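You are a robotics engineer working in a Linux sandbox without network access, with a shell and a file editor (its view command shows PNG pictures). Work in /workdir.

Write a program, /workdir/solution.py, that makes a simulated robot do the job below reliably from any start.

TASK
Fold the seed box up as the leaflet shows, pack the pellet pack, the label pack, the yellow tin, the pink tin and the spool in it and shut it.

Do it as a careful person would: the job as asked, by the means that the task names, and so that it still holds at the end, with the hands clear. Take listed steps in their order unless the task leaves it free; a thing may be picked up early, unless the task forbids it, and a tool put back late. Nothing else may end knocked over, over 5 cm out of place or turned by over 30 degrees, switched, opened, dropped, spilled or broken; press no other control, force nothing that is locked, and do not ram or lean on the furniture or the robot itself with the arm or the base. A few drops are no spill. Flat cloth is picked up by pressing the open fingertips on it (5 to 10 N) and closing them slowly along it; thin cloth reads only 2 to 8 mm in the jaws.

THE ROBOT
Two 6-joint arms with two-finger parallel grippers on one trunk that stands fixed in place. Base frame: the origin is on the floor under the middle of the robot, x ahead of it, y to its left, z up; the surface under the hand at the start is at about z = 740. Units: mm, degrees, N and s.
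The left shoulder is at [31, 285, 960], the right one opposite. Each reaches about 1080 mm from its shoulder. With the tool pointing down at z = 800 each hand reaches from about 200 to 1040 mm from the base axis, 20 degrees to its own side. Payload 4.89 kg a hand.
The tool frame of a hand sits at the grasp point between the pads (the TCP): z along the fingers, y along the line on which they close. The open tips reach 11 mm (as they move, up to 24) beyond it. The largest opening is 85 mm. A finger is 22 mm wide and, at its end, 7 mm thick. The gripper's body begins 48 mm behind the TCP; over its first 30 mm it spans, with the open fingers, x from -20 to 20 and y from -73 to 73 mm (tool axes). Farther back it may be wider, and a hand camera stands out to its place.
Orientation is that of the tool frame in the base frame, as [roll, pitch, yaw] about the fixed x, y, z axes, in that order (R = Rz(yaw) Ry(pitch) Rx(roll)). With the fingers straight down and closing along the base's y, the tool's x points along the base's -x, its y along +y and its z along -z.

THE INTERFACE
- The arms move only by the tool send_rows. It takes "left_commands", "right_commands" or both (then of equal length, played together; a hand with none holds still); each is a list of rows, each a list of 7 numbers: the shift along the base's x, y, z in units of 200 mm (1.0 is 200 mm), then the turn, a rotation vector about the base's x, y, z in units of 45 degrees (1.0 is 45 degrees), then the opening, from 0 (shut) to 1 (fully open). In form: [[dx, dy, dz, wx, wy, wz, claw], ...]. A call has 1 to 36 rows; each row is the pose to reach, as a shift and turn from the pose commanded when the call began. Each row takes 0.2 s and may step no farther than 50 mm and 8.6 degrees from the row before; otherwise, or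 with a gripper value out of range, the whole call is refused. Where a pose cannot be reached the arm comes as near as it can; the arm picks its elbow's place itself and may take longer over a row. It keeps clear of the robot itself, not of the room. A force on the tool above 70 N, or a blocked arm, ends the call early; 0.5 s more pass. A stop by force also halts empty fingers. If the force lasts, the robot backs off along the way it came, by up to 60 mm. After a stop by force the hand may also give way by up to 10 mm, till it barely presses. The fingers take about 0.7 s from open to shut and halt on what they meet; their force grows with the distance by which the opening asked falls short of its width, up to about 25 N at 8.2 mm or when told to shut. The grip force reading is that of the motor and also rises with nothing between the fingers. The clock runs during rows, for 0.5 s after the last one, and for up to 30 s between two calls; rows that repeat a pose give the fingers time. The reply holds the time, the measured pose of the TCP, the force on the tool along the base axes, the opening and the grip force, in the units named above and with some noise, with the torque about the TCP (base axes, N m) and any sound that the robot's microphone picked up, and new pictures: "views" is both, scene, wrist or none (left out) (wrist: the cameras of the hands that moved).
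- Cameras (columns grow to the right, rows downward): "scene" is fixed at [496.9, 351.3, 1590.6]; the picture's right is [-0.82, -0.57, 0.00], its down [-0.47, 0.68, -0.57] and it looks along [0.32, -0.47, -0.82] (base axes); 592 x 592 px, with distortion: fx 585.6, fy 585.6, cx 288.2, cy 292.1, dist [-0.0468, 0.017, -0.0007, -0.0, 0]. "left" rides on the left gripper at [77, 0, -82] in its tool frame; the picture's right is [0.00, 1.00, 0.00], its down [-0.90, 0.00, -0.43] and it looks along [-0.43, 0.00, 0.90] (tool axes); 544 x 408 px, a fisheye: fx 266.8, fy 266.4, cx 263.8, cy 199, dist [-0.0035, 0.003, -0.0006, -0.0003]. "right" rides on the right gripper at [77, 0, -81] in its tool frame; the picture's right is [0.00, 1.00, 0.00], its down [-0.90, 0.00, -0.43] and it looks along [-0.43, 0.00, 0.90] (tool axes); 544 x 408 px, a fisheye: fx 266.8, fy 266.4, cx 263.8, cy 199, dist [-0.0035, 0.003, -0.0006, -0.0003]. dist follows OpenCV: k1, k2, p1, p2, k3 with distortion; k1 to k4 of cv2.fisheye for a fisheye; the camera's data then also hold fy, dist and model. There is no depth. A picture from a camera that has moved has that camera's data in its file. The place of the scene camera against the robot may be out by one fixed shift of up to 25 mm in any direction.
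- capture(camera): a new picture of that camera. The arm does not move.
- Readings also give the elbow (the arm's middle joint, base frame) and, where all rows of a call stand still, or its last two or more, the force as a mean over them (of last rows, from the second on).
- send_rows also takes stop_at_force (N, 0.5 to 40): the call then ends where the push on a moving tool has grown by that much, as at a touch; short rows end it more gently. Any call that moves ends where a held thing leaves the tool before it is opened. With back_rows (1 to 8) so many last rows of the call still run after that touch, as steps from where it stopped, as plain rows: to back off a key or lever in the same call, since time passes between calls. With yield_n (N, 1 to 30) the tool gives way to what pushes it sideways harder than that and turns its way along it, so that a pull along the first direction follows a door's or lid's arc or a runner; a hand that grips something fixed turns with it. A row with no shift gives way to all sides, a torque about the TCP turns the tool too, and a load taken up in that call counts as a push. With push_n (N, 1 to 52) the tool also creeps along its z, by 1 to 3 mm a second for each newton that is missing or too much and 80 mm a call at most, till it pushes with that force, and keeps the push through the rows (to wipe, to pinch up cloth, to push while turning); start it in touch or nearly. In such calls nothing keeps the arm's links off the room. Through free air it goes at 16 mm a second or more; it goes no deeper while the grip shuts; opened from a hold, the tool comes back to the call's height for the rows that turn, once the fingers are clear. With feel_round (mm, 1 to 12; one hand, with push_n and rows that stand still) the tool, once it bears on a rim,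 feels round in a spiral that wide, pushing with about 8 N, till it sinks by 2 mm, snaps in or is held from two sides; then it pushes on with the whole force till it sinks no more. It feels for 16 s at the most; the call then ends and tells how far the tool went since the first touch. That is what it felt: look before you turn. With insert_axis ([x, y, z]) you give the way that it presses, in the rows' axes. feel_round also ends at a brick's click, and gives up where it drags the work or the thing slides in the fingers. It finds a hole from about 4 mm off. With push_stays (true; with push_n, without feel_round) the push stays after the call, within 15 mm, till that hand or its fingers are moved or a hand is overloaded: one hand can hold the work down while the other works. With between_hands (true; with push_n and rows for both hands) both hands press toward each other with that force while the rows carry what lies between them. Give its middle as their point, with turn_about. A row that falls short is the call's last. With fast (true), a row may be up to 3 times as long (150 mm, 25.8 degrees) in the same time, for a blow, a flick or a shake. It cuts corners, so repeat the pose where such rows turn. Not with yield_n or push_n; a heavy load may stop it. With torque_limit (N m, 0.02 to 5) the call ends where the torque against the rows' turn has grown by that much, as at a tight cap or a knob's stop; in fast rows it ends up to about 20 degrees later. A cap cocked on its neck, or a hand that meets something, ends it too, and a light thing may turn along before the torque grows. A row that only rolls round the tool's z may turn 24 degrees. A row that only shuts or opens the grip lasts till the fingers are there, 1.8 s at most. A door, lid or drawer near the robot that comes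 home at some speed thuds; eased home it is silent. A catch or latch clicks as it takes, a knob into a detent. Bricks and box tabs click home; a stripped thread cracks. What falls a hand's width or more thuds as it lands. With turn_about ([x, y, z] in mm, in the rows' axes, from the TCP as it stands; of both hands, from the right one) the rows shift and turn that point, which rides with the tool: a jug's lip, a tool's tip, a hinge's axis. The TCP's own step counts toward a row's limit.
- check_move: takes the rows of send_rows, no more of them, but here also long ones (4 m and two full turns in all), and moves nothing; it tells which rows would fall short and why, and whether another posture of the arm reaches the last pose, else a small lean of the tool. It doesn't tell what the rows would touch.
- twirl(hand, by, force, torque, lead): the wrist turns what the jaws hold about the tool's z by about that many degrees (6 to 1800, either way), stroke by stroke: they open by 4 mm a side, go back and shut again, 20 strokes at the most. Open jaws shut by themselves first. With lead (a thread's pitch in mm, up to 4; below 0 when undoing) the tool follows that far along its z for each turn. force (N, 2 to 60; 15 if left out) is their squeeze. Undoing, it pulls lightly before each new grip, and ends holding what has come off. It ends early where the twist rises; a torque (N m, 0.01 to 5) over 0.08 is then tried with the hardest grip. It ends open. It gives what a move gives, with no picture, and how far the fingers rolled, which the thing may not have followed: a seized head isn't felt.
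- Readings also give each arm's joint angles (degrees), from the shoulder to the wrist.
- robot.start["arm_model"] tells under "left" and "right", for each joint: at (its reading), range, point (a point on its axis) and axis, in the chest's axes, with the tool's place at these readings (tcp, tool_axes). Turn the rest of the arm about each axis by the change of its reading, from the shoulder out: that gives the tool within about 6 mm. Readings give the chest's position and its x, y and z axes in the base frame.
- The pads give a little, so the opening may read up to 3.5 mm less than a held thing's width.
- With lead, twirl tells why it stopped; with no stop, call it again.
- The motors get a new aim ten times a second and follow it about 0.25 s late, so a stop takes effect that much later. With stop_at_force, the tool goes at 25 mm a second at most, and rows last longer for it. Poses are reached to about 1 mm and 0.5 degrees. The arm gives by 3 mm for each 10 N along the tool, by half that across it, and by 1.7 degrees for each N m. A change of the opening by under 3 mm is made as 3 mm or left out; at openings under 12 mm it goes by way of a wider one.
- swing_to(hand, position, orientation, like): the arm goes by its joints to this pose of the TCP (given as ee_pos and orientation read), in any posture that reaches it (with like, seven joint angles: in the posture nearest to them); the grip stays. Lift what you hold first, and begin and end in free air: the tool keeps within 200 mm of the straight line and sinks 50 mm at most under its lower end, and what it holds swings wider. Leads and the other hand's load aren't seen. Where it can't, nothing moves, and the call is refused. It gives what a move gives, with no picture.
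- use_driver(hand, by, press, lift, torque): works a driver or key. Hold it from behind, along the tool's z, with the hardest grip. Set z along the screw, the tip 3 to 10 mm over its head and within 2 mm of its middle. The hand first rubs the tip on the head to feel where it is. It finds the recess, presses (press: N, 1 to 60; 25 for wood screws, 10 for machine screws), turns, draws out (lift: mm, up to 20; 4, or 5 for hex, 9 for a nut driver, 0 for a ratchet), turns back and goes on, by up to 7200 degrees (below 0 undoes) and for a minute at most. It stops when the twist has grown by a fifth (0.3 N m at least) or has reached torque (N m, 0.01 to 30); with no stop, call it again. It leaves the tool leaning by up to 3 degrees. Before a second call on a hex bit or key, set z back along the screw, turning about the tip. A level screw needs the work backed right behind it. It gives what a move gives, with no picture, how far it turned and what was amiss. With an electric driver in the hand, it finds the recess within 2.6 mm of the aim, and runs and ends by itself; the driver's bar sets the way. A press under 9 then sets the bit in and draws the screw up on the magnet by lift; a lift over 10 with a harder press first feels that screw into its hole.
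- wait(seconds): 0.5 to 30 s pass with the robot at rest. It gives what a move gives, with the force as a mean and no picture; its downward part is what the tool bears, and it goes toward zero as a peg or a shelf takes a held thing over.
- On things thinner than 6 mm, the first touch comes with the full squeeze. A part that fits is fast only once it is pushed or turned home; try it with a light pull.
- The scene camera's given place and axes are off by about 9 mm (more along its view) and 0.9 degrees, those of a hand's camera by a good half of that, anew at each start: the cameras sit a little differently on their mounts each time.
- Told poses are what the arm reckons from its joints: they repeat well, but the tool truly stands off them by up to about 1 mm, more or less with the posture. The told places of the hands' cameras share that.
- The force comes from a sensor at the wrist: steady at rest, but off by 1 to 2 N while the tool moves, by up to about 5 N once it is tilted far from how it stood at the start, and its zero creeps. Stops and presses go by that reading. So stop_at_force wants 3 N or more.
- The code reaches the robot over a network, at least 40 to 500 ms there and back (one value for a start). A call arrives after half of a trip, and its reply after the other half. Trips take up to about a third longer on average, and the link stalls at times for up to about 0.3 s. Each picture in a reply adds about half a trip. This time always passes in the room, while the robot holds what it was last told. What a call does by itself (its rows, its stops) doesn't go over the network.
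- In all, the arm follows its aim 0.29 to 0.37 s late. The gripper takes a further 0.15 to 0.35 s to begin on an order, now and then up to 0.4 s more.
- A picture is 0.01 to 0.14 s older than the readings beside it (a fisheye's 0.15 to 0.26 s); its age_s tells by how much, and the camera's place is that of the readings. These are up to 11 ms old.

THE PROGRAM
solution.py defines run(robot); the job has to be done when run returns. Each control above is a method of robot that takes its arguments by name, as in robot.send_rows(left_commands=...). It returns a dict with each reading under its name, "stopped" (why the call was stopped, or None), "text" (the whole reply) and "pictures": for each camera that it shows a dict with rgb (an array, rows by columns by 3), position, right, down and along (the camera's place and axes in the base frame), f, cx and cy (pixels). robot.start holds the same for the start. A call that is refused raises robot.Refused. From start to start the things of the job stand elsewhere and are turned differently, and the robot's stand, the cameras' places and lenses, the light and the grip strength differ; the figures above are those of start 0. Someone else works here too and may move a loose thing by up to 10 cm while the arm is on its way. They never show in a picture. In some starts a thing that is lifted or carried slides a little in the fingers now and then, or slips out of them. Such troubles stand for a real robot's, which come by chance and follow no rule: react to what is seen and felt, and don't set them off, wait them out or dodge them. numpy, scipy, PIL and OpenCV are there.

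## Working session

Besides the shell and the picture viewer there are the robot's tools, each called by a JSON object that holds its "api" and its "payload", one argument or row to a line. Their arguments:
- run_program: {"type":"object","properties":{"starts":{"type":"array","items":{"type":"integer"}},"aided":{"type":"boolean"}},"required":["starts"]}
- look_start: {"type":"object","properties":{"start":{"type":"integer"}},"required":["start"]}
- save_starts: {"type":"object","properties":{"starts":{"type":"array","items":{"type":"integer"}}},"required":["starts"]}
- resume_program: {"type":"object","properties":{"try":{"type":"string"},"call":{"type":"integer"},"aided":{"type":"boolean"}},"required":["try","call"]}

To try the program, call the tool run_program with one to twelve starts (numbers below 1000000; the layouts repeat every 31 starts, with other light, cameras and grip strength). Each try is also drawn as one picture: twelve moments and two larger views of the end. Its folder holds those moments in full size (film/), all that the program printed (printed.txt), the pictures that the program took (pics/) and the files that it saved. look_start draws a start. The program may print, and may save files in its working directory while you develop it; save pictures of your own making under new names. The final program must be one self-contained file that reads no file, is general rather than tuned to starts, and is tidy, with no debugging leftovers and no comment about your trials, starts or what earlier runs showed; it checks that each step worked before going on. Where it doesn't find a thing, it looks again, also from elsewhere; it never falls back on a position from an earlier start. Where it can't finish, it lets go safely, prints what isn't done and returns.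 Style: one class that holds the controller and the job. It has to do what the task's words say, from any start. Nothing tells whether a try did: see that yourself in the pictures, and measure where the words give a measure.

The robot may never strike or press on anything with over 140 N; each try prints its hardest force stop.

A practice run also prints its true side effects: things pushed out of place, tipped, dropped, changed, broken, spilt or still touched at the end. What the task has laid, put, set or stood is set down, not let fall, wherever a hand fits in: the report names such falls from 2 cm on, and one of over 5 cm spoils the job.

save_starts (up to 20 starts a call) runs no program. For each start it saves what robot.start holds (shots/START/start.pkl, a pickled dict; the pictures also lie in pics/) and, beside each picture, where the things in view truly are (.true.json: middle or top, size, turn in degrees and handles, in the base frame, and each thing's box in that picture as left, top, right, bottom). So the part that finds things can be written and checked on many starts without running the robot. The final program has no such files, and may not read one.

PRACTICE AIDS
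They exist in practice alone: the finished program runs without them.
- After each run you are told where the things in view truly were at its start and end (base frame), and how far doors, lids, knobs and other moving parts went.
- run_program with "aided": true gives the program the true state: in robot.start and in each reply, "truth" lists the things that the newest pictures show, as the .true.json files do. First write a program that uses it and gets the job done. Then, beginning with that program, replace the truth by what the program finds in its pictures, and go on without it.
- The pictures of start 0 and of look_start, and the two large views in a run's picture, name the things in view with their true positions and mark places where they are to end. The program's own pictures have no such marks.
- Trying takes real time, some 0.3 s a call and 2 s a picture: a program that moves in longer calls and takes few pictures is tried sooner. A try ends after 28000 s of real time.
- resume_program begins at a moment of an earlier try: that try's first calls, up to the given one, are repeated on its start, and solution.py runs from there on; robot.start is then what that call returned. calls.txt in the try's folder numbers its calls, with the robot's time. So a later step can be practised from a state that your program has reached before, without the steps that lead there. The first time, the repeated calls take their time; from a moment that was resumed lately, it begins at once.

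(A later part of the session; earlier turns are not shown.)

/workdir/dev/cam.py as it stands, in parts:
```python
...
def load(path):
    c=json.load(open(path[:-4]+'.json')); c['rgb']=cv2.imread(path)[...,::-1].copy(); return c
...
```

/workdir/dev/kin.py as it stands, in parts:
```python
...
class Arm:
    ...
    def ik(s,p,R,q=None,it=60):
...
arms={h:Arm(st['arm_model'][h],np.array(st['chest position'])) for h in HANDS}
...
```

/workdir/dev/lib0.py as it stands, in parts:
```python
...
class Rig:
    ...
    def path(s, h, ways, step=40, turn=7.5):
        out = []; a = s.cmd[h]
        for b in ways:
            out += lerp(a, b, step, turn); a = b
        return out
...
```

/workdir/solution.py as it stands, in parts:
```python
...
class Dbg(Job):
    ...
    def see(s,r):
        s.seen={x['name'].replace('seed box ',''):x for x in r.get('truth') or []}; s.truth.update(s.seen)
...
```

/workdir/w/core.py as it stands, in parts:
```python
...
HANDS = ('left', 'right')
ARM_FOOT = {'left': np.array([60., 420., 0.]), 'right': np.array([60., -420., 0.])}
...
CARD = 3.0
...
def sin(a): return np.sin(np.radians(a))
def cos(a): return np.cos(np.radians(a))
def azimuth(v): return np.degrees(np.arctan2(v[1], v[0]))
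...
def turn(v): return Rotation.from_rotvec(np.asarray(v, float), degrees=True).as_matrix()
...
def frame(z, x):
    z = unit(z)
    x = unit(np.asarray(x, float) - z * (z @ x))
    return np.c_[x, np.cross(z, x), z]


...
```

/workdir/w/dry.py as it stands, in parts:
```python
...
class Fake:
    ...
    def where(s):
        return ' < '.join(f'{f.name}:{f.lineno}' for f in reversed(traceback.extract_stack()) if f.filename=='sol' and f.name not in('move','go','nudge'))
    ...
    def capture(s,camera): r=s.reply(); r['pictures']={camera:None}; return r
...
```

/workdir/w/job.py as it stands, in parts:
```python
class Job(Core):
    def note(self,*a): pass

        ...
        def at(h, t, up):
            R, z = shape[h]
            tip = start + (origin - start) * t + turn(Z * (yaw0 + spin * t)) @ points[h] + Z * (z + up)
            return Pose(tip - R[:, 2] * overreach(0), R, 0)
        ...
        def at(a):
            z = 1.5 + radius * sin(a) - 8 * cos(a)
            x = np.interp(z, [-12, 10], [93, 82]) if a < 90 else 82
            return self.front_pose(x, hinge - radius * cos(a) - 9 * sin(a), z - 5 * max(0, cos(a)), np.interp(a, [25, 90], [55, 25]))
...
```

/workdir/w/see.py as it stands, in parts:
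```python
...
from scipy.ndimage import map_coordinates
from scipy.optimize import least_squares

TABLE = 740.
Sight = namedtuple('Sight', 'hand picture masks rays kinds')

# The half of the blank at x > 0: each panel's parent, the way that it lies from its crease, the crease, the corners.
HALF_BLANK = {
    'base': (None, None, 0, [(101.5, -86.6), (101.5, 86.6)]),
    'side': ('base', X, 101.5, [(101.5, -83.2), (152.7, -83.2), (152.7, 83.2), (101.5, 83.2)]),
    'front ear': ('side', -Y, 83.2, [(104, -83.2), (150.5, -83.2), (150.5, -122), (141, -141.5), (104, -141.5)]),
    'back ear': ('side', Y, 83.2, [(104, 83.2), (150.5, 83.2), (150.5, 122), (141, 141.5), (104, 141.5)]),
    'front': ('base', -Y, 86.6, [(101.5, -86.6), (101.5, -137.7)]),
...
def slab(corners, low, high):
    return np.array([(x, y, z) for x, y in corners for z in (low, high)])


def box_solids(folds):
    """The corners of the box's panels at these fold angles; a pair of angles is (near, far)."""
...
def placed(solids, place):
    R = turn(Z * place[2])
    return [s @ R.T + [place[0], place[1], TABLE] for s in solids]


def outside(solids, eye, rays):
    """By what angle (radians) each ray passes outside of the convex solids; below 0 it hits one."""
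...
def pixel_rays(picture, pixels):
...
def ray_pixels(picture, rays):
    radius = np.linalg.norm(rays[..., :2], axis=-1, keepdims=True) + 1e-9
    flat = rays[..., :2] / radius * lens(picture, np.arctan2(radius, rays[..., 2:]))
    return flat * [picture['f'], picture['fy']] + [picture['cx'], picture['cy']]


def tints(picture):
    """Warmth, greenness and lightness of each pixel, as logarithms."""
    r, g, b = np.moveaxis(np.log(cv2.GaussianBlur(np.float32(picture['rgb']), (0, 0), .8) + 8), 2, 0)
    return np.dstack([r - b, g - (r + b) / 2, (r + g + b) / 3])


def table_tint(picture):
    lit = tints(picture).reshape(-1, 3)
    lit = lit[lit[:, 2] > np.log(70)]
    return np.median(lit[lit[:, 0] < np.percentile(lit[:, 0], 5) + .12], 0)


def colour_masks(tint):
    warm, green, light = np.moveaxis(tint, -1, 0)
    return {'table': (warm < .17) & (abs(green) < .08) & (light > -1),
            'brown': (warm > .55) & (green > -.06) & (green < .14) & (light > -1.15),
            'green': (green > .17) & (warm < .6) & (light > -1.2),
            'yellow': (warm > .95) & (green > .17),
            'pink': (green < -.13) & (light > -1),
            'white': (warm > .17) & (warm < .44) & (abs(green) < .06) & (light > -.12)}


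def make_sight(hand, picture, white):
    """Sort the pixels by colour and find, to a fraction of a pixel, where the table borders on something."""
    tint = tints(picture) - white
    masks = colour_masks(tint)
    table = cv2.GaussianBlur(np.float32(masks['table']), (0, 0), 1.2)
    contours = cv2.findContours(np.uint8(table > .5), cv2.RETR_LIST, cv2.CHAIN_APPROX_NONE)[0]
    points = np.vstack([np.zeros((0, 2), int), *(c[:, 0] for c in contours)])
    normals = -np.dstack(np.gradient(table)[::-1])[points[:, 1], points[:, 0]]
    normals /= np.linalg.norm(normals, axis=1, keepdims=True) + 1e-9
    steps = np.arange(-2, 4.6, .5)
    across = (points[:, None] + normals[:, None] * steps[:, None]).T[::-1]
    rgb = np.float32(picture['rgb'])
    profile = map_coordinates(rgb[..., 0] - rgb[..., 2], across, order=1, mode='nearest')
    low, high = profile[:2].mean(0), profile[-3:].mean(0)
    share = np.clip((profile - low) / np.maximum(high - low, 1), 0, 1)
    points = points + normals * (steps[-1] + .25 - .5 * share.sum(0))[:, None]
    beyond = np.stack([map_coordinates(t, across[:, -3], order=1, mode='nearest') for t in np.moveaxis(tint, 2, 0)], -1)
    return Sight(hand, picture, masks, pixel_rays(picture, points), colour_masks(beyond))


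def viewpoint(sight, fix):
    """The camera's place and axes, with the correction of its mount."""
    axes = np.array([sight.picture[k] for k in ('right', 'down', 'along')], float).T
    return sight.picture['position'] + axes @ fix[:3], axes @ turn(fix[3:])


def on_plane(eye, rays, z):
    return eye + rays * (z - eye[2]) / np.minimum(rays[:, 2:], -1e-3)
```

View /workdir/m1.png

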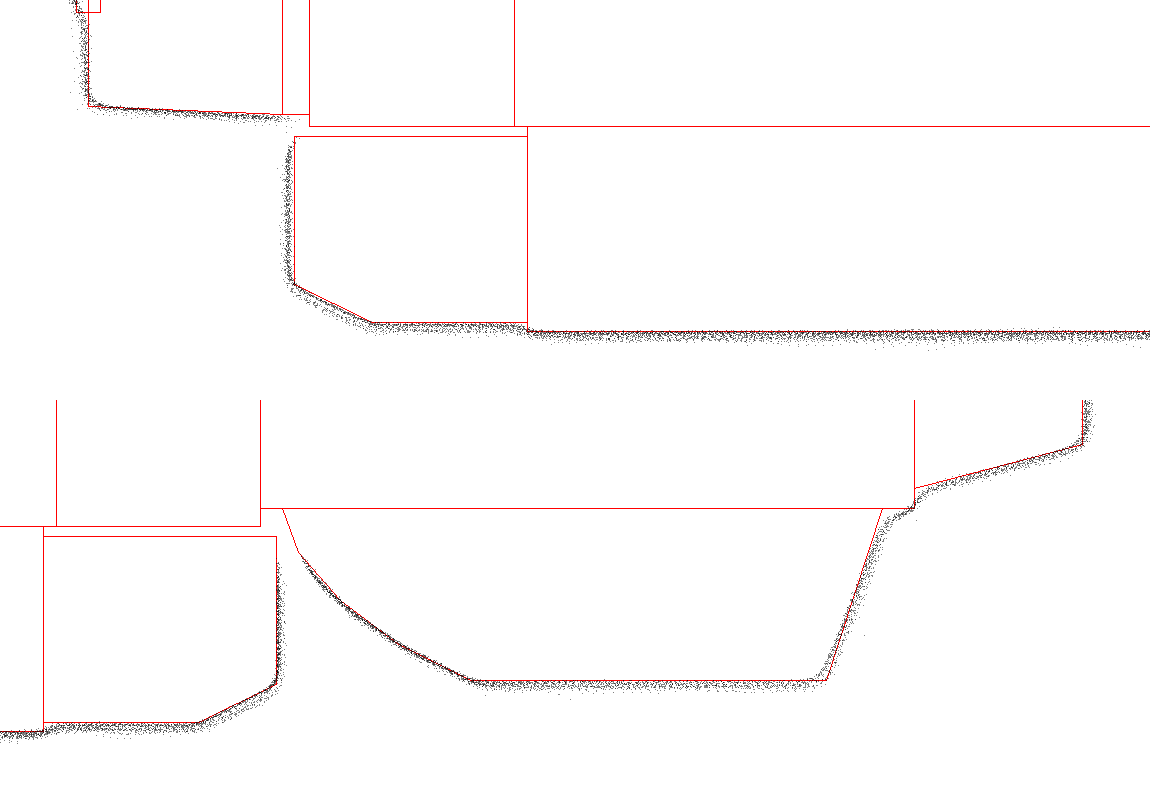

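```bash
cd /workdir; grep -n "drag(" runs/*/solution.py | grep -v "def " | cut -c1-220 | tail -5; for r in runs/*; do if grep -q " drag " $r/printed.txt; then echo $r; grep -A1 -E " (drag|down) " $r/printed.txt | cut -c1-220 | head -8; fi; done | tail -20
cat > dev/v2.py <<'E'
import sys,json,pickle,time; sys.path.insert(0,'/workdir/dev')
exec(open('/workdir/w/core.py').read()+open('/workdir/w/see.py').read())
from cam import load
for k in range(31):
    st=pickle.load(open(f'/workdir/shots/{k}/start.pkl','rb'))
    c=st['pictures']['right']; s=make_sight('right',c,table_tint(c)); eye,R=viewpoint(s,np.zeros(6)); P=on_plane(eye,s.rays@R.T,740)
    P=P[(P[:,0]<700)&(P[:,0]>520)&(abs(P[:,1]-eye[1])<350)&~s.kinds['brown']]
    m=np.median(P[:,0]); Q=P[abs(P[:,0]-m)<12]; f=np.polyfit(Q[:,1],Q[:,0],1)
    print(k,'edge %.0f slope %.1f cam %.0f'%(np.polyval(f,eye[1]),np.degrees(f[0]),eye[0]),np.round(st['left_ee_pos']),np.round(st['right_ee_pos']),round(st['left_orientation'][2]),round(st['right_orientation'][2]),np.round(st['chest position']))
print(c.keys())
E
python dev/v2.py
```

```text
runs/013_start0/solution.py:178:    s.drag(np.array([700,-270,740.]),180)
runs/016_start9/solution.py:252:    s.drag({'left':np.array([0,-115.,0]),'right':np.array([0,220.,0])},np.array([666,-280,740.]),180)
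runs/018_start9/solution.py:252:    s.drag({'left':np.array([0,-115.,0]),'right':np.array([0,220.,0])},np.array([666,-280,740.]),180,force=16)
runs/019_start9/solution.py:264:    s.drag({'left':np.array([0,-115.,0]),'right':np.array([0,220.,0])},np.array([656,-285,740.]),181,force=12)
runs/022_start9/solution.py:287:        s.drag({'left':np.array([0,-115.,0]),'right':np.array([0,220.,0])},goal+.15*(goal-s.origin),180+.2*wrap(180-azimuth(s.axes[:,0])),force=12)
runs/012_start0
#3 drag t=10 | L tip[  6.9 -59.3 102.3] e[ 6.9 -9.2 97. ] 1.5d F[-1.8  0.1 -0.2] g0.0 | R tip[ -0.1 180.3  62.4] e[-0.   0.3 63.4] 0.2d F[-0.1  0.1  0.6] g0.0
#4 up t=12 | L tip[  7.1 -59.2 206.3] e[ 7.1 -9.1 97. ] 1.5d F[-2.2  0.6 -0.1] g0.0 | R tip[  0.3 180.  166.4] e[ 0.4  0.  63.4] 0.2d F[-0.1 -0.   0.3] g0.0
runs/016_start9
#2 down t=6 | L [   0.2 -115.     6.5] e[0.3 0.1 5.2] F[ 1.3 -0.6  7.7] g0.0 | R [ -0.1 220.3   2.8] e[-0.1  0.3  5.3] F[ 2.2 -0.3  9.9] g0.0
#3 drag t=9 | L [ 93.4 -69.6   6.3] e[-1.4 -0.6  5. ] F[-3.4 -2.2  9. ] g0.0 | R [ 52.3 262.7   2.8] e[-1.8 -0.8  5.3] F[-3.3 -3.   8.7] g0.0
      ('box', [682.0, -274.0, 742.0], 178.0, 0)
runs/018_start9
#2 down t=6 | L [   0.1 -115.     6.4] e[0.3 0.1 7.6] F[ 2.1 -1.  12.1] g0.0 | R [ -0.1 220.3   2.7] e[-0.1  0.3  7.7] F[ 3.9 -0.4 15.9] g0.0
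#3 drag t=10 | L [ 92.4 -70.    6.2] e[-2.4 -0.9  7.4] F[-4.5 -4.  12.5] g0.0 | R [ 51.2 262.8   2.6] e[-2.8 -0.8  7.6] F[-4.5 -3.5 15. ] g0.0
      ('box', [681.0, -275.0, 742.0], 178.0, 0)
runs/019_start9
#2 down t=6 | L [   0.2 -115.     6.5] e[0.3 0.1 5.7] F[ 1.6 -1.   9. ] g0.0 | R [ -0.1 220.3   2.8] e[-0.1  0.3  5.8] F[ 2.7 -0.3 11.9] g0.0
#3 drag t=11 | L [104.2 -63.4   6.3] e[-2.  -0.8  5.5] F[-3.  -2.3  8.5] g0.0 | R [ 57.6 268.4   2.8] e[-2.  -0.8  5.8] F[-4.3 -4.1 11.9] g0.0
      ('box', [674.0, -279.0, 742.0], 179.0, 0)
0 edge 587 slope -0.1 cam 596 [530. 183. 997.] [ 674. -260. 1046.] 180 -180 [ -0.  -0. 960.]
1 edge 587 slope -0.1 cam 566 [ 566.  250. 1058.] [ 644. -262.  987.] 180 180 [  0.  -0. 960.]
2 edge 589 slope 0.2 cam 565 [ 672.  306. 1001.] [ 641. -222. 1007.] 180 180 [  0.  -0. 960.]
3 edge 588 slope -0.3 cam 512 [ 675.  201. 1027.] [ 587. -240. 1000.] -180 180 [ -0.   0. 960.]
4 edge 581 slope -0.1 cam 531 [ 562.  237. 1018.] [ 608. -382. 1051.] 180 -180 [  0.   0. 960.]
5 edge 589 slope -0.3 cam 581 [544. 262. 994.] [ 659. -265. 1058.] 180 180 [ -0.  -0. 960.]
6 edge 626 slope -0.3 cam 448 [598. 263. 973.] [ 525. -195. 1077.] -180 -180 [ -0.  -0. 960.]
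7 edge 582 slope 0.4 cam 528 [ 591.  268. 1064.] [ 605. -325.  982.] -180 180 [  0.  -0. 960.]
8 edge 582 slope 0.4 cam 502 [629. 242. 972.] [ 580. -246. 1016.] 180 -180 [  0.  -0. 960.]
9 edge 584 slope -0.1 cam 476 [ 512.  229. 1060.] [ 553. -320. 1016.] -180 -180 [  0.   0. 960.]
10 edge 585 slope -0.4 cam 502 [ 567.  220. 1000.] [ 579. -162.  977.] -180 -180 [  0.  -0. 960.]
11 edge 593 slope -0.1 cam 536 [613. 435. 996.] [ 612. -199. 1049.] 180 -180 [  0.  -0. 960.]
12 edge 570 slope -0.4 cam 432 [ 519.  211. 1027.] [ 510. -232. 1018.] 180 180 [  0.  -0. 960.]
13 edge 584 slope 0.6 cam 583 [ 593.  215. 1059.] [ 661. -380. 1074.] -180 180 [  0.   0. 960.]
14 edge 582 slope 0.1 cam 495 [ 515.  221. 1074.] [ 571. -202. 1005.] 180 -180 [ -0.  -0. 960.]
15 edge 581 slope -0.3 cam 501 [ 622.  276. 1001.] [ 577. -335. 1067.] -180 -180 [ -0.   0. 960.]
16 edge 581 slope -0.5 cam 509 [692. 340. 974.] [ 587. -324. 1078.] -180 -180 [  0.  -0. 960.]
17 edge 588 slope 0.5 cam 566 [ 684.  373. 1007.] [ 645. -187. 1043.] 180 -180 [ -0.  -0. 960.]
18 edge 576 slope 0.2 cam 469 [ 572.  283. 1037.] [ 545. -131.  993.] -180 -180 [ -0.   0. 960.]
19 edge 584 slope -0.5 cam 461 [ 608.  288. 1038.] [ 538. -155.  978.] 180 -180 [ -0.   0. 960.]
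20 edge 587 slope 0.4 cam 535 [631. 431. 975.] [ 612. -101. 1038.] -180 180 [ -0.  -0. 960.]
21 edge 576 slope 0.5 cam 561 [ 601.  304. 1019.] [ 637. -207.  998.] -180 180 [  0.  -0. 960.]
22 edge 635 slope -0.4 cam 616 [522. 204. 995.] [ 694. -376. 1020.] -180 -180 [  0.   0. 960.]
23 edge 587 slope -0.0 cam 556 [ 650.  286. 1035.] [ 633. -308. 1027.] -180 -180 [ -0.  -0. 960.]
24 edge 642 slope -0.5 cam 629 [ 674.  277. 1057.] [ 705. -215.  976.] -180 -180 [  0.   0. 960.]
25 edge 577 slope 0.2 cam 422 [ 627.  274. 1036.] [ 498. -256. 1078.] -180 -180 [ -0.   0. 960.]
26 edge 582 slope 0.2 cam 514 [589. 280. 994.] [ 590. -220. 1003.] -180 180 [  0.   0. 960.]
27 edge 589 slope -0.7 cam 480 [ 541.  148. 1063.] [ 556. -248. 1070.] 180 -180 [  0.  -0. 960.]
28 edge 579 slope -0.8 cam 444 [ 599.  313. 1014.] [ 522. -204.  988.] 180 180 [  0.   0. 960.]
29 edge 576 slope -0.1 cam 509 [561. 230. 983.] [ 586. -189. 1009.] -180 180 [ -0.  -0. 960.]
30 edge 632 slope 0.5 cam 554 [509. 332. 984.] [ 631. -228. 1072.] 180 -180 [  0.  -0. 960.]
dict_keys(['position', 'right', 'down', 'along', 'f', 'cx', 'cy', 'fy', 'dist', 'model', 'age_s', 'rgb'])
```

```bash
cd /workdir; for r in 026 027 028 029 030 031 032 033 034; do echo "== $r"; sed -n '/^def run/,$p' runs/${r}_start9/solution.py | cut -c1-230; done; cat runs/033_start9/printed.txt | cut -c1-200 | head -70
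```

```text
== 026
def run(robot):
    s=Dbg(robot); s.quiet=False
    s.press('left',[0,0,25])
    for k in(-1,1):
        q=s.side_pose(k,25,50)
        s.go('right',shifted(q,100*Z),q); s.tare('right')
        s.overfold_side(k,25,55,top=153,repeats=2); s.rise('right'); s.snap('left')
    s.quiet=True
    s.fold_ear('right',-1,-1)
    s.fold_ear('right',-1,1)
    s.fold_ear('right',1,1); s.snap('left')
    s.rise('left'); s.go('left',shifted(s.aim['left'],[-50,150,0]))
    s.hold('right',10,30,force=25,lean=Y,g=60)
    s.fold_ear('left',1,-1); s.snap('right'); s.box(); s.quiet=False
    s.rise('right',50)
    s.hold('right',-10,-116,force=32,lean=Y,g=60)
    s.hook_front(-141,34,120); s.box()
    s.rise('right',50)
    s.hold('right',10,30,force=28,lean=Y,g=60)
    s.hook_front(-86.6,38,85); s.box()
    s.roll_front(); s.snap('right')
== 027
def run(robot):
    s=Dbg(robot); s.quiet=True
    s.fold_ear('right',1,1)
    s.fold_ear('right',-1,1)
    s.fold_ear('right',-1,-1); s.snap('left')
    s.rise('left'); s.go('left',shifted(s.aim['left'],[-50,150,0]))
    s.hold('right',10,30,force=25,lean=Y,g=60)
    s.fold_ear('left',1,-1); s.snap('right'); s.box(); s.quiet=False
    s.rise('right',50)
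    s.hold('right',-10,-116,force=32,lean=Y,g=60)
    s.hook_front(-141,34,120); s.box()
    s.rise('right',50)
    s.hold('right',10,30,force=28,lean=Y,g=60)
    s.hook_front(-86.6,38,85); s.box()
    s.roll_front(); s.snap('right')
== 028
def run(robot):
    s=Dbg(robot); s.snap('right'); s.box(); s.quiet=False
    s.rise('right',50)
    s.hold('right',-10,-116,force=32,lean=Y,g=60)
    s.hook_front(-141,34,120); s.box()
    s.rise('right',50)
    s.hold('right',10,30,force=28,lean=Y,g=60)
    s.hook_front(-86.6,38,85); s.box()
    s.roll_front(); s.snap('right')
== 029
def run(robot):
    s=Dbg(robot)
    s.go('right',shifted(s.aim['right'],[0,-100,0]))
    s.rise('left',20); s.snap('left'); s.box()
    s.hold('left',40,-45)
    s.fold_ear('right',1,1,150)
    s.fold_ear('right',-1,1,160)
    s.fold_ear('right',-1,-1,145); s.snap('left')
    s.rise('left'); s.go('left',shifted(s.aim['left'],[-50,150,0]))
    s.go('right',shifted(s.aim['right'],[0,-100,0]))
    s.hold('right',-20,20,force=25)
    s.fold_ear('left',1,-1,145); s.snap('right'); s.box()
== 030
def run(robot):
    s=Dbg(robot); s.quiet=True
    s.go('right',shifted(s.aim['right'],[0,-100,0]))
    s.rise('left',20); s.snap('left'); s.box()
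    s.hold('left',40,-45)
    s.fold_ear('right',1,1,170)
    s.fold_ear('right',-1,1,170)
    s.fold_ear('right',-1,-1,162); s.erect_side('right',-1); s.snap('left')
    s.rise('left'); s.go('left',shifted(s.aim['left'],[-50,150,0]))
    s.go('right',shifted(s.aim['right'],[0,-100,0]))
    s.hold('right',-10,30,force=25,lean=Y,g=50)
    s.fold_ear('left',1,-1,165); s.erect_side('left',1); s.snap('right'); s.box(); s.quiet=False
    s.hook_front(-86.6,38,85); s.box()
    s.crease_top()
    s.roll_front(); s.snap('right')
== 031
def run(robot):
    s=Dbg(robot); s.quiet=False
    h='left'
    print(s.reply['text'])
    for d in [(0,0,4),(0,0,4),(0,0,3),(0,0,3),(0,-2,0),(0,-2,0)]:
        s.nudge(h,d,rest=2,views='wrist'); s.note(d); print(s.reply['left_finger_force'])
        if s.measured(h).g<11: break
    print(s.reply['text'])
    s.go(h,s.aim[h]._replace(g=40),rest=3,views='wrist'); s.snap('right')
== 032
def run(robot):
    s=Dbg(robot); s.quiet=False; s.snap('right'); s.box()
    s.roll_front(); s.snap('right')
    s.go('left',s.aim['left']._replace(g=40),rest=3,views='wrist'); s.snap('right')
== 033
def run(robot):
    s=Dbg(robot); s.quiet=False; s.snap('right'); s.box()
    s.aim['right']=s.measured('right')
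    h='left'
    s.rise(h,75)
    q=s.pose([30,-83.3,58],[-.2,.1,-1],X)
    s.go(h,shifted(q,20*Z),q,rest=3); s.tare(h)
    for i in range(6):
        s.nudge(h,[0,0,-3],step=3,rest=2,views='wrist'); s.note(i,h)
        if s.force(h)[2]>28: break
    s.nudge(h,[0,0,25],rest=2,views='wrist'); s.snap('right')
== 034
def run(robot):
    s=Dbg(robot); s.quiet=False; s.snap('right'); s.box()
    s.rise('right',140); s.go('right',shifted(s.aim['right'],[0,-200,0]))
    s.grip_front(); s.slide_tray(np.array([663,-170,740.]),180); s.snap('scene'); s.box()
    s.hold('left',-10,200,force=25,lean=[.6,-.8,0],tilt=35,side=(-2,0))
    s.hook_panel(NEAR_WING,275,170)
    s.press('left',[8,0,34])
    s.lift_panel(FAR_WING,202,275,170)
    s.press('left',[0,-8,34])
    s.lift_panel(FLAP,-10,-10,155)
    s.snap()
state loaded
     FW=90 IW=100 LBE=90 LS=89 RBE=90 RFE=90 RS=89 WT=79 ('box', [669.0, -285.0, 742.0], 177.0, 0)
#110 >> heard: click, click 
     FW=90 IW=98 LBE=90 LS=89 RBE=90 RFE=90 RS=89 WT=81 ('box', [669.0, -285.0, 741.0], 177.0, 0)
#110 0 t=286 | L [ 29.8 -82.8  56.6] e[-0.2  0.5  1.6] F[ 0.4 -0.4  2.7] g0.0
     FW=90 IW=98 LBE=90 LS=89 RBE=90 RFE=90 RS=89 WT=81 ('box', [669.0, -285.0, 741.0], 177.0, 0)
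#111 1 t=287 | L [ 29.8 -82.7  56.4] e[-0.2  0.6  4.4] F[ 1.2 -1.4  7. ] g0.0
     FW=90 IW=98 LBE=90 LS=89 RBE=90 RFE=90 RS=89 WT=81 ('box', [669.0, -285.0, 741.0], 177.0, 0)
#112 2 t=289 | L [ 29.8 -82.5  56.3] e[-0.1  0.7  7.3] F[ 1.8 -1.4 12.5] g0.0
     FW=90 IW=98 LBE=90 LS=89 RBE=90 RFE=90 RS=89 WT=81 ('box', [669.0, -285.0, 741.0], 177.0, 0)
#113 3 t=290 | L [ 29.8 -81.9  56.2] e[-0.1  1.2 10.2] F[ 2.8 -1.8 17.3] g0.0
     FW=90 IW=96 LBE=90 LS=89 RBE=90 RFE=90 RS=89 WT=83 ('box', [669.0, -285.0, 741.0], 177.0, 0)
#114 4 t=292 | L [ 29.8 -81.8  56. ] e[-0.1  1.3 13. ] F[ 3.5 -2.1 22.2] g0.0
     FW=90 IW=94 LBE=90 LS=89 RBE=90 RFE=90 RS=89 WT=85 ('box', [669.0, -285.0, 741.0], 177.0, 0)
#115 5 t=293 | L [ 29.8 -81.7  55.8] e[-0.1  1.4 15.8] F[ 4.3 -2.8 26. ] g0.0
     FW=89 IW=94 LBE=90 LS=89 RBE=90 RFE=90 RS=89 WT=86 ('box', [669.0, -285.0, 742.0], 177.0, 0)
     FW=89 IW=94 LBE=90 LS=89 RBE=90 RFE=90 RS=89 WT=86 ('box', [669.0, -285.0, 742.0], 177.0, 0)
```

```bash
cd /workdir; cat runs/032_start9/printed.txt | cut -c1-215 | head -50; sed -n '/^def run/,$p' runs/022_start9/solution.py; sed -n '/^def run/,$p' runs/025_start9/solution.py
```

```text
state loaded
     FW=48 IW=0 LBE=90 LFE=88 LS=85 RBE=91 RFE=86 RS=86 ('box', [669.0, -282.0, 741.0], 177.0, 0)
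     FW=90 IW=8 LBE=90 LS=85 RBE=91 RFE=90 RS=85 WT=9 ('box', [669.0, -282.0, 741.0], 177.0, 0)
#90 (-81, 91, 25) t=252 | L [  51.8 -104.6   80.5] e[-0.2 -0.1  0.5] F[ 0.5 -2.6  0.1] g51.6 | R [-10.3  29.8   7.7] e[-2.9  2.8  8.6] F[-1.6  3.9 21. ] g52.1
     FW=91 IW=13 LBE=90 LS=85 RBE=91 RFE=93 RS=85 WT=18 ('box', [669.0, -282.0, 741.0], 177.0, 0)
#91 (-68, 84, 25) t=254 | L [ 51.6 -92.2  76.4] e[-0.3 -0.7  3.2] F[-0.5 -2.7  5.1] g52.8 | R [-10.3  29.8   7.7] e[-2.9  2.8  8.6] F[-1.6  4.  20.9] g52.1
     FW=91 IW=13 LBE=90 LS=85 RBE=91 RFE=93 RS=85 WT=42 ('box', [669.0, -282.0, 741.0], 177.0, 0)
#92 (-55, 73, 25) t=256 | L [ 51.4 -78.7  65.3] e[-0.5 -0.2  3.1] F[ 0.3 -2.4  4.6] g52.8 | R [-10.3  29.8   7.7] e[-2.9  2.8  8.6] F[-1.7  3.9 21. ] g52.1
     FW=91 IW=13 LBE=90 LS=85 RBE=91 RFE=96 RS=85 WT=59 ('box', [669.0, -282.0, 741.0], 177.0, 0)
#93 (-47, 63, 22) t=258 | L [ 51.3 -70.6  57.2] e[-0.7  0.6  3.6] F[-0.4 -2.1  4.3] g53.3 | R [-10.3  29.8   7.7] e[-2.9  2.8  8.6] F[-1.6  3.9 21. ] g52.1
     FW=91 IW=13 LBE=90 LS=87 RBE=91 RFE=98 RS=87 WT=75 ('box', [669.0, -282.0, 741.0], 177.0, 0)
#94 (-43, 52, 17) t=260 | L [ 51.2 -67.6  48.8] e[-0.7  0.3  4.1] F[-1.9 -1.6  5. ] g53.5 | R [-10.3  29.8   7.7] e[-2.9  2.8  8.6] F[-1.5  4.  21.1] g52.1
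     FW=91 IW=14 LBE=90 LS=90 RBE=91 RFE=98 RS=90 WT=87 ('box', [669.0, -282.0, 741.0], 177.0, 0)
#95 (-43, 42, 12) t=261 | L [ 51.  -67.2  41.7] e[-1.   1.1  4.7] F[-1.  -0.   7.1] g54.0 | R [-10.3  29.8   7.7] e[-2.9  2.8  8.6] F[-1.6  3.8 21. ] g52.1
     FW=91 IW=19 LBE=90 LS=91 RBE=91 RFE=94 RS=91 WT=99 ('box', [669.0, -282.0, 741.0], 177.0, 0)
#96 (-46, 31, 6) t=263 | L [ 51.2 -70.4  34. ] e[-0.8  1.3  5.2] F[0.1 1.5 7.1] g54.5 | R [-10.2  29.8   7.7] e[-2.8  2.8  8.6] F[-1.6  3.7 21. ] g52.1
     FW=91 IW=38 LBE=90 LS=91 RBE=91 RFE=92 RS=91 WT=99 ('box', [669.0, -282.0, 741.0], 177.0, 0)
#97 (-51, 22, 0) t=265 | L [ 50.9 -75.1  27.4] e[-1.1  1.6  4.9] F[-1.   2.5  7.1] g54.5 | R [-10.2  29.7   7.7] e[-2.8  2.7  8.6] F[-1.4  3.7 21.1] g52.1
     FW=90 IW=52 LBE=90 LS=91 RBE=91 RFE=91 RS=91 WT=97 ('box', [669.0, -282.0, 741.0], 177.0, 0)
#98 (-58, 14, 0) t=267 | L [ 52.3 -82.4  15.9] e[0.3 1.4 1.8] F[0.7 1.9 4.1] g52.3 | R [-10.2  29.7   7.7] e[-2.8  2.7  8.6] F[-1.3  3.6 21.2] g52.1
     FW=90 IW=58 LBE=90 LS=91 RBE=91 RFE=90 RS=91 WT=98 ('box', [669.0, -282.0, 741.0], 177.0, 0)
#99 (-64, 10, 0) t=268 | L [ 52.2 -87.6  12.4] e[0.3 2.2 2.3] F[0.4 2.3 3.9] g52.3 | R [-10.2  29.6   7.7] e[-2.8  2.6  8.6] F[-1.3  3.5 21.2] g52.1
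#100 >>  stopped in row 5 (left hand): the held thing left the tool; 
     FW=89 IW=64 LBE=90 LS=90 RBE=90 RFE=90 RS=91 WT=96 ('box', [669.0, -279.0, 742.0], 177.0, 0)
#100 stop t=271 | L [ 51.8 -78.2   7.9] e[0. 0. 0.] F[ 0.8 -0.2  2.9] g26.4 | R [-10.2  28.7   8.2] e[-2.8  1.9  9.5] F[-0.2  2.7 20.8] g49.7
#101 >>  stopped in row 1 (left hand): the held thing left the tool; 
     FW=89 IW=66 LBE=90 LS=90 RBE=90 RFE=90 RS=90 WT=93 ('box', [668.0, -279.0, 742.0], 176.0, 0)
#101 stop t=273 | L [ 52.1 -77.4   7.9] e[0. 0. 0.] F[ 1.7 -1.3  0.7] g27.6 | R [-10.4  28.9   8.7] e[-3.1  2.2 10. ] F[-0.5  0.4  1.9] g49.7
     FW=89 IW=66 LBE=90 LS=90 RBE=90 RFE=90 RS=90 WT=94 ('box', [668.0, -280.0, 742.0], 176.0, 0)
#102 (-65, 8, 0, 26) t=274 | L [ 52.2 -77.6   8. ] e[ 0.2  0.4 -0.1] F[ 1.4 -1.5  0.5] g26.4 | R [-10.5  29.    9.1] e[-3.2  2.3 10.5] F[-0.6  0.7  2.3] g49.2
     FW=90 IW=108 LBE=90 LS=89 RBE=90 RFE=90 RS=89 WT=72 ('box', [669.0, -286.0, 742.0], 177.0, 0)
#104 shut t=278 | L [ 51.7 -79.9   8.5] e[-0.2  0.1  0.5] F[ 0.4 -0.7  1.6] g9.1 | R [-13.7  31.3  29.5] e[-2.9  2.4  9.5] F[ 0.6  0.2 -0.2] g49.2
time_s: 277.8
left_ee_pos: [617.3, -199.3, 772.2]
left_orientation: [179.9, 10.1, 177.1]
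left_ft_force: [0.7, 0.0, -0.1]
left_mean force: [0.73, 0.17, 1.05]
left_moment: [-0.04, 0.14, -0.03]
left_gripper_width: 9.1
left_finger_force: 24.1
left_joint angles: [40.6, 56.7, 0.0, 63.5, 128.0, 96.2, 37.3]
left_elbow: [325.0, 183.9, 1192.8]
right_ee_pos: [680.3, -324.6, 787.8]
right_orientation: [177.8, -30.1, 90.2]
right_ft_force: [-0.4, -1.1, -0.8]
right_mean force: [-0.54, -1.1, -0.91]
right_moment: [0.15, -0.06, -0.05]
right_gripper_width: 49.2
right_finger_force: 0.1
right_joint angles: [-15.1, 35.2, 0.0, 104.7, 133.6, 60.4, 73.7]
def run(robot):
    s=Dbg(robot); s.quiet=True
    if 'seed box' not in s.truth: s.snap()
    s.box(); goal=np.array([663,-280,740.])
    for i in range(2):
        s.drag({'left':np.array([0,-115.,0]),'right':np.array([0,220.,0])},goal+.15*(goal-s.origin),180+.2*wrap(180-azimuth(s.axes[:,0])),force=12)
        s.snap('left'); s.box()
        if np.linalg.norm(s.origin-goal)<4: break
    s.go('right',shifted(s.aim['right'],[-100,0,50]))
    s.hold('left',10,-25,side=(-2,0))
    s.fold_near_side()
    s.press('left',[8,0,34])
    s.fold_far_side()
    s.press('left',[0,0,25])
    s.fold_ear('right',-1,-1)
    s.fold_ear('right',-1,1)
    s.fold_ear('right',1,1); s.snap('left')
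    s.rise('left'); s.go('left',shifted(s.aim['left'],[-50,150,0]))
    s.hold('right',10,30,force=25)
    s.fold_ear('left',1,-1); s.snap('right'); s.box(); s.quiet=False
    s.roll_front(); s.snap('right')
def run(robot):
    s=Dbg(robot); s.quiet=False
    s.press('left',[0,0,25])
    for k in(-1,1):
        q=s.side_pose(k,25,50)
        s.go('right',shifted(q,100*Z),q); s.tare('right')
        s.overfold_side(k,25,55,top=153,repeats=2); s.rise('right'); s.snap('left')
    s.quiet=True
    s.fold_ear('right',-1,-1)
    s.fold_ear('right',-1,1)
    s.fold_ear('right',1,1); s.snap('left')
    s.rise('left'); s.go('left',shifted(s.aim['left'],[-50,150,0]))
    s.hold('right',10,30,force=25,lean=Y,g=60)
    s.fold_ear('left',1,-1); s.snap('right'); s.box(); s.quiet=False
    s.rise('right',50)
    s.hold('right',-10,-116,force=32,lean=Y,g=60)
    s.hook_front(-141,34,120); s.box()
    s.rise('right',50)
    s.hold('right',10,30,force=28,lean=Y,g=60)
    s.hook_front(-86.6,38,85); s.box()
    s.roll_front(); s.snap('right')
```

```bash
cd /workdir/w; cp job.py job_old.py; cp core.py core_old.py; cp dbg.py dbg_old.py; python - <<'E'
s=open('see.py').read()
i=s.index('def colour_masks'); j=s.index('def viewpoint')
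s=s[:i]+'''def colour_masks(tint):
    warm, green, light = np.moveaxis(tint, -1, 0)
    grey = (warm > .17) & (warm < .52) & (abs(green) < .06)
    return {'table': (warm < .17) & (abs(green) < .08) & (light > -1),
            'floor': grey & (light > -1.1) & (light < -.1),
            'white': grey & (light > -.45),
            'brown': (warm > .55) & (green > -.06) & (green < .14) & (light > -1.15),
            'green': (green > .17) & (warm < .6) & (light > -1.2),
            'yellow': (warm > .95) & (green > .17),
            'pink': (green < -.13) & (light > -1)}


def outline(picture, tint, ground):
    """The rays, to a fraction of a pixel, along which the ground borders on something, and that thing's colour."""
    ground = cv2.GaussianBlur(np.float32(ground), (0, 0), 1.2)
    contours = cv2.findContours(np.uint8(ground > .5), cv2.RETR_LIST, cv2.CHAIN_APPROX_NONE)[0]
    points = np.vstack([np.zeros((0, 2), int), *(c[:, 0] for c in contours)])
    normals = -np.dstack(np.gradient(ground)[::-1])[points[:, 1], points[:, 0]]
    normals /= np.linalg.norm(normals, axis=1, keepdims=True) + 1e-9
    steps = np.arange(-2, 4.6, .5)
    across = (points[:, None] + normals[:, None] * steps[:, None]).T[::-1]
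    rgb = np.float32(picture['rgb'])
    profile = map_coordinates(rgb[..., 0] - rgb[..., 2], across, order=1, mode='nearest')
    low, high = profile[:2].mean(0), profile[-3:].mean(0)
    share = np.clip((profile - low) / np.maximum(high - low, 1), 0, 1)
    points = points + normals * (steps[-1] + .25 - .5 * share.sum(0))[:, None]
    beyond = [map_coordinates(t, across[:, -3], order=1, mode='nearest') for t in np.moveaxis(tint, 2, 0)]
    return pixel_rays(picture, points), colour_masks(np.stack(beyond, -1))


'''+s[j:]+'''

def gap(solids, points):
    """How far, seen from above, the points lie outside of the solids."""
    eye = np.array([800, 0, 1e5])
    return outside(solids, eye, (np.c_[points[:, :2], np.full(len(points), TABLE)] - eye) / eye[2]) * eye[2]


def thing_solids(thing, place):
    if thing.length == thing.width:
        corners = [(thing.width / 2 * cos(a), thing.width / 2 * sin(a)) for a in range(0, 360, 15)]
    else:
        corners = [(k * thing.length / 2, j * thing.width / 2) for k in (-1, 1) for j in (-1, 1)]
    return placed([slab(corners, 0, thing.height)], place)


def ring(inner, outer):
    """A kernel on the map's grid that averages between two radii."""
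    steps = np.arange(-int(outer / CELL), int(outer / CELL) + 1) * CELL
    radius = np.hypot(steps[:, None], steps)
    kernel = np.float32((radius >= inner) & (radius <= outer))
    return kernel / kernel.sum()


def blur(image, kernel):
    return cv2.filter2D(image, -1, kernel, borderType=cv2.BORDER_CONSTANT)


def adjust(residuals, guess, spread, gates):
    """Robust least squares about a guess; residuals (pixels) beyond the shrinking gate do not count."""
    guess, prior = np.array(guess, float), np.diag(1 / np.asarray(spread, float))
    x = guess.copy()
    for gate in gates:
        r = residuals(x)
        weight = np.clip(1 - (r / gate) ** 2, 0, None) / gate
        slopes = np.stack([residuals(x + e) - r for e in np.eye(len(x)) * .05], 1) / .05
        x -= np.linalg.lstsq(np.vstack([slopes * weight[:, None], prior]), np.r_[r * weight, prior @ (x - guess)])[0]
    return x, residuals(x)
'''
s=s.replace('''Sight = namedtuple('Sight', 'hand picture masks rays kinds')
''','''CELL = 4
GRID = np.stack(np.meshgrid(np.arange(480, 1160, CELL), np.arange(-820, 660, CELL), 0, indexing='ij'), -1)[:, :, 0]
Sight = namedtuple('Sight', 'hand picture masks outlines')
Thing = namedtuple('Thing', 'colour length width height slot')
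THINGS = {'pellet pack': Thing('green', 75, 40, 24, (-46, -36)),
          'label pack': Thing('white', 85, 30, 20, (41, -36)),
          'yellow tin': Thing('yellow', 50, 50, 22, (-59, 30)),
          'pink tin': Thing('pink', 50, 50, 22, (0, 30)),
          'spool': Thing('brown', 44, 44, 26, (56, 30))}
''').replace('from scipy.optimize import least_squares\n','')
s+='''

class See(Core):
    def __init__(self, robot):
        super().__init__(robot)
        self.table_tint, self.mount = {}, {h: np.zeros(6) for h in HANDS}
        self.edge, self.places = None, {}
        self.folds = {name: np.zeros(2) for name in HALF_BLANK}

    def look(self, h):
        picture = self.robot.capture(camera=h)['pictures'][h]
        return self.read(h, picture)

    def read(self, h, picture):
        tint = tints(picture) - self.table_tint.setdefault(h, table_tint(picture))
        masks = colour_masks(tint)
        rays, beyond = outline(picture, tint, masks['table'])
        sight = Sight(h, picture, masks, {colour: rays[is_it] for colour, is_it in beyond.items()})
        sight.outlines['card'] = sight.outlines['brown']
        if self.edge:
            rays, beyond = outline(picture, tint, masks['floor'])
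            eye, axes = viewpoint(sight, self.mount[h])
            off_table = on_plane(eye, rays @ axes.T, TABLE)[:, 0] < self.edge - 4
            sight.outlines['card'] = np.vstack([sight.outlines['brown'], rays[beyond['brown'] & off_table]])
        return sight

    def map_of(self, sight, colour, height):
        """Where the sight shows this colour, on a level grid at that height over the table."""
        eye, axes = viewpoint(sight, self.mount[sight.hand])
        pixels = ray_pixels(sight.picture, (GRID + Z * (TABLE + height) - eye) @ axes)
        return cv2.remap(np.float32(sight.masks[colour]), np.float32(pixels), None, cv2.INTER_LINEAR)

    def misfit(self, sight, rays, solids, mount=None):
        """How many pixels each ray passes outside of the solids."""
        eye, axes = viewpoint(sight, self.mount[sight.hand] if mount is None else mount)
        return outside(solids, eye, rays @ axes.T) * sight.picture['f']

    def rays_near(self, sight, colour, solids, within):
        rays = sight.outlines[colour]
        return rays[abs(self.misfit(sight, rays, solids)) < within]

    def find_blank(self, sights):
        card = sum(self.map_of(s, 'brown', CARD) - self.map_of(s, 'table', CARD) for s in sights)
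        best = []
        for yaw in range(0, 360, 4):
            shape = np.zeros((181, 181), np.float32)
            for solid in placed(box_solids({}), (0, 0, yaw)):
                cv2.fillConvexPoly(shape, cv2.convexHull(np.int32(np.round(solid[:, 1::-1] / CELL + 90))), 1)
            score = blur(np.clip(card, -1, 1), shape / shape.sum())
            best.append((score.max(), *GRID.reshape(-1, 3)[score.argmax(), :2], yaw))
        score, *place = max(best)
        return np.array(place, float) if score > .5 else None

    def calibrate(self, sights, place):
        """Fit the flat blank and the mounts of both cameras to the outlines in all sights."""
        flat = box_solids({})
        rays = [self.rays_near(s, 'brown', placed(flat, place), 25) for s in sights]

        def residuals(x):
            solids, mount = placed(flat, x[:3]), dict(zip(HANDS, x[3:].reshape(2, 6)))
            return np.concatenate([self.misfit(s, r, solids, mount[s.hand]) for s, r in zip(sights, rays)])
        x, r = adjust(residuals, np.r_[place, np.zeros(12)], [20, 20, 5] + 2 * ([4] * 3 + [.5] * 3), [25, 16, 10, 6, 4, 3, 2, 1.5, 1.5])
        self.mount = dict(zip(HANDS, x[3:].reshape(2, 6)))
        self.set_box(x[:3])
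        self.note('calibrated', r)
        return np.mean(abs(r) < 1) > .6

    def find_edge(self, sights):
        found = []
        for sight in sights:
            eye, axes = viewpoint(sight, self.mount[sight.hand])
            points = on_plane(eye, np.vstack([sight.outlines['floor'], sight.outlines['white']]) @ axes.T, TABLE)
            found += [x for x, y, _ in points if 450 < x < eye[0] and abs(y - eye[1]) < 350]
        found = np.array(found)
        self.edge = np.median(found[abs(found - np.median(found)) < 6])

    def find_thing(self, name, sights):
        """Update the thing's place if one of the sights shows it on the table."""
        thing, fits = THINGS[name], []
        reach = np.hypot(thing.length, thing.width * (thing.length > thing.width)) / 2
        around = ring(reach + 12, reach + 24)
        for sight in sights:
            colour, table = (self.map_of(sight, c, thing.height * .7) for c in (thing.colour, 'table'))
            score = blur(colour, ring(0, reach * .8)) * blur(table - 2 * colour, around)
            if score.max() < .08:
                continue
            spot = GRID.reshape(-1, 3)[score.argmax(), :2]
            rays = self.rays_near(sight, thing.colour, thing_solids(thing, (*spot, 0)), 45)
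            eye = viewpoint(sight, self.mount[sight.hand])[0]
            girth = (thing.length + thing.width) * 2 * sight.picture['f'] / np.linalg.norm(eye - [*spot, TABLE])
            for yaw in range(0, 180, 180 if thing.length == thing.width else 30):
                x, r = adjust(lambda x: self.misfit(sight, rays, thing_solids(thing, x)), (*spot, yaw), (20, 20, 60), [20, 14, 10, 7, 5, 3, 3])
                fits.append((np.sum(abs(r) < 1.5) / girth, *x))
        support, *place = max(fits, default=[0])
        self.note('thing', name, support, place)
        if support > .3:
            self.places[name] = np.array(place)
        return support > .3

    def set_box(self, place):
        self.origin, self.axes = np.array([place[0], place[1], TABLE]), turn(Z * place[2])

    def box_place(self):
        return np.r_[self.origin[:2], azimuth(self.axes[:, 0])]

    def fit_box(self, sight, reach=14):
        """Update the box's place and its raised panels; False where the outline does not agree with them."""
        free = [(n, halves) for n, (_, out, _, _) in HALF_BLANK.items() if n in ('side', 'front', 'back', 'lid', 'wing', 'flap')
                for halves in ([[0], [1]] if out[0] else [[0, 1]]) if self.folds[n][halves].any()]

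        def folds_of(x):
            folds = {n: a.copy() for n, a in self.folds.items()}
            for (n, halves), angle in zip(free, x[3:]):
                folds[n][halves] = angle
            return folds
        solids_of = lambda x: placed(box_solids(folds_of(x)), x[:3])
        guess = np.r_[self.box_place(), [self.folds[n][halves[0]] for n, halves in free]]
        rays = self.rays_near(sight, 'card', solids_of(guess), reach + 20)
        x, r = adjust(lambda x: self.misfit(sight, rays, solids_of(x)), guess, [reach, reach, reach / 3] + [5] * len(free),
                      np.geomspace(reach, 1.5, 9))
        good, stray = np.sum(abs(r) < 1.2), np.sum(r > 3)
        self.note('fit', good, stray, x, free)
        if good < 200 or stray > good / 4:
            return False
        self.set_box(x[:3])
        self.folds = folds_of(x)
        return True

    def fold_angle(self, sight, name, halves):
        """The angle of a panel that best explains the outline."""
        def score(angle):
            folds = {**self.folds, name: np.where(halves, angle, self.folds[name])}
            r = self.misfit(sight, sight.outlines['card'], placed(box_solids(folds), self.box_place()))
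            return np.sum(1 / (1 + (r / 2) ** 2))
        self.folds[name] = np.where(halves, max(np.arange(0., 121, 2), key=score), self.folds[name])
        self.fit_box(sight)
        return self.folds[name][np.argmax(halves)]
'''
open('see.py','w').write(s)
E
cat > ../dev/reach.py <<'E'
import sys; sys.path.insert(0,'/workdir/dev')
exec(open('/workdir/w/core.py').read())
from kin import arms
a=arms['left']
for z in(8,100):
  for tilt,off,xs in((0,0,0),(20,0,0),(20,45,0),(20,-45,0),(20,90,0),(20,-90,0),(45,0,1),(45,0,-1),(55,0,1),(55,0,-1)):
    out=[]
    for az in(-40,-15):
        d=np.array([cos(az),sin(az),0]); l=turn(Z*off)@-d; R=frame(-Z*cos(tilt)-l*sin(tilt),l if not xs else np.cross(Z,d)*xs); q=a.at.copy()
        for r in range(700,1150,4):
            tip=ARM_FOOT['left']+d*r+Z*(740+z); q,e=a.ik(tip-24*R[:,2],R,q,200 if r==700 else 40)
            if e>1: break
        w=tip-266*R[:,2]-ARM_FOOT['left']; out.append((r,round(np.hypot(*w[:2]))))
    print(z,tilt,off,xs,out)
E
python ../dev/reach.py
```

```text
8 0 0 0 [(928, 928), (928, 928)]
8 20 0 0 [(1012, 921), (1012, 921)]
8 20 45 0 [(988, 926), (988, 926)]
8 20 -45 0 [(988, 926), (988, 926)]
8 20 90 0 [(924, 928), (924, 928)]
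8 20 -90 0 [(924, 928), (924, 928)]
8 45 0 1 [(1084, 896), (1084, 896)]
8 45 0 -1 [(1084, 896), (1084, 896)]
8 55 0 1 [(1092, 874), (1092, 874)]
8 55 0 -1 [(1092, 874), (1092, 874)]
100 0 0 0 [(916, 916), (916, 916)]
100 20 0 0 [(1008, 917), (1008, 917)]
100 20 45 0 [(980, 918), (980, 918)]
100 20 -45 0 [(980, 918), (980, 918)]
100 20 90 0 [(912, 917), (912, 917)]
100 20 -90 0 [(912, 917), (912, 917)]
100 45 0 1 [(1088, 900), (1088, 900)]
100 45 0 -1 [(1088, 900), (1088, 900)]
100 55 0 1 [(1104, 886), (1104, 886)]
100 55 0 -1 [(1104, 886), (1104, 886)]
```

```bash
cd /workdir; cat dev/kin.py; sed -n '/^def run/,$p' runs/017_start9/solution.py; cat runs/017_start9/printed.txt | cut -c1-200 | head -30; grep -h "joints allow" runs/*/printed.txt | cut -c1-250 | head -3
```

```text
import numpy as np, pickle
from scipy.spatial.transform import Rotation as Rot
from lib0 import *
class Arm:
    def __init__(s, m, chest):
        k=[0,1,3,4,5,6]
        s.at=np.array(m['at'])[k]; s.rng=np.array(m['range'])[k]; s.pt=np.array(m['point'])[k]+chest
        s.ax=np.array([unit(a) for a in np.array(m['axis'])[k]]); s.tcp=np.array(m['tcp'])+chest; s.R0=Rot.from_matrix(np.array(m['tool_axes']).T).as_matrix()
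    def fk(s,q):
        R=np.eye(3); t=np.zeros(3); pts=[]; axs=[]
        for i in range(6):
            p=R@s.pt[i]+t; a=R@s.ax[i]; pts.append(p); axs.append(a)
            th=np.radians(q[i]-s.at[i]); K=np.array([[0,-a[2],a[1]],[a[2],0,-a[0]],[-a[1],a[0],0]])
            Q=np.eye(3)+np.sin(th)*K+(1-np.cos(th))*K@K
            R=Q@R; t=Q@(t-p)+p
        return R@s.tcp+t,R@s.R0,np.array(pts),np.array(axs)
    def ik(s,p,R,q=None,it=60):
        q=np.array(s.at if q is None else q,float)
        for _ in range(it):
            p0,R0,pts,axs=s.fk(q)
            e=np.r_[p-p0,200*Rot.from_matrix(R@R0.T).as_rotvec()]
            if np.linalg.norm(e)<.05: break
            J=np.r_[np.cross(axs,p0-pts).T,200*axs.T]
            d=np.degrees(J.T@np.linalg.solve(J@J.T+25*np.eye(6),e))
            q=np.clip(q+d*min(1,15/np.abs(d).max()),s.rng[:,0],s.rng[:,1])
        return q,np.linalg.norm(e)
st=pickle.load(open('/workdir/shots/0/start.pkl','rb'))
arms={h:Arm(st['arm_model'][h],np.array(st['chest position'])) for h in HANDS}
if __name__=='__main__':
    print(arms['right'].fk([13.3,35.5,103.0,138.7,90.0,13.2])[:2])
    print(arms['left'].fk([-10.3,18.9,99.9,98.4,27.3,-112.7])[:2])
    for tilt in (0,20,35,50):
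      print('tilt',tilt)
      for y in range(100,-451,-50):
        row=''
        for x in range(600,1001,50):
            d=unit([x-60,y-420,0]); z=np.cos(np.radians(tilt))*np.array([0,0,-1])+np.sin(np.radians(tilt))*d
            R=frame(z,[-1,0,0]); q,e=arms['left'].ik(np.array([x,y,743])-24*z,R)
            row+=f'{q[2]:5.0f}' if e<1 else '    -'
        print(f'{y:5d}',row)
def run(robot):
    s=Dbg(robot); s.origin=np.zeros(3)
    def ok(h,q):
        a=s.aim[h]
        r=robot.check_move(**{h+'_commands':[np.r_[(q.p-a.p)/200,turn_of(q.R@a.R.T)/45,0].tolist()]})
        return r['text']
    s.move(left=[s.pose([600,300,950],-Z,-X)],right=[s.pose([600,-350,900],-Z,-X)])
    print(ok('right',s.pose([465,-325,860],[sin(40),.25,-cos(40)],-X)))
    print(ok('right',s.pose([565,-325,860],[sin(40),.25,-cos(40)],-X)))
    for h,y,ly in (('right',-325,.25),('right',-480,0),('left',-180,0),('left',-240,-.3)):
        if h=='left': s.move(left=[s.pose([600,-100,900],-Z,-X)],right=[s.pose([750,-600,1000],-Z,-X)])
        for z in (715,860):
            out=f'{h} y{y} z{z}: '
            for x in (460,500,540,580):
                out+=f' x{x}:'
                for t in (20,30,40,50):
                    T=ok(h,s.pose([x,y,z],[sin(t),ly,-cos(t)],-X))
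                    out+='.' if 'short' not in T else 'B' if 'body' in T else 'x'
            print(out)
right hand would fall short: row 1 (row 1: the arm would meet the robot's body; short by 13.0 mm and 4.0 degrees; no clear posture reaches the last pose from here; it does with the tool turned by [-12
every row is in reach
right y-325 z715:  x460:..BB x500:..BB x540:.... x580:....
right y-325 z860:  x460:..BB x500:...B x540:.... x580:....
right y-480 z715:  x460:..BB x500:...B x540:...B x580:....
right y-480 z860:  x460:..BB x500:...B x540:.... x580:....
left y-180 z715:  x460:.... x500:.... x540:.... x580:....
left y-180 z860:  x460:.... x500:.... x540:.... x580:....
left y-240 z715:  x460:.... x500:.... x540:.... x580:....
left y-240 z860:  x460:.... x500:.... x540:.... x580:....
right joints allow a turn about the tool's z of: [170.0, -170.0]
right joints allow a turn about the tool's z of: [180.0, -160.0]
right joints allow a turn about the tool's z of: [190.0, -150.0]
```

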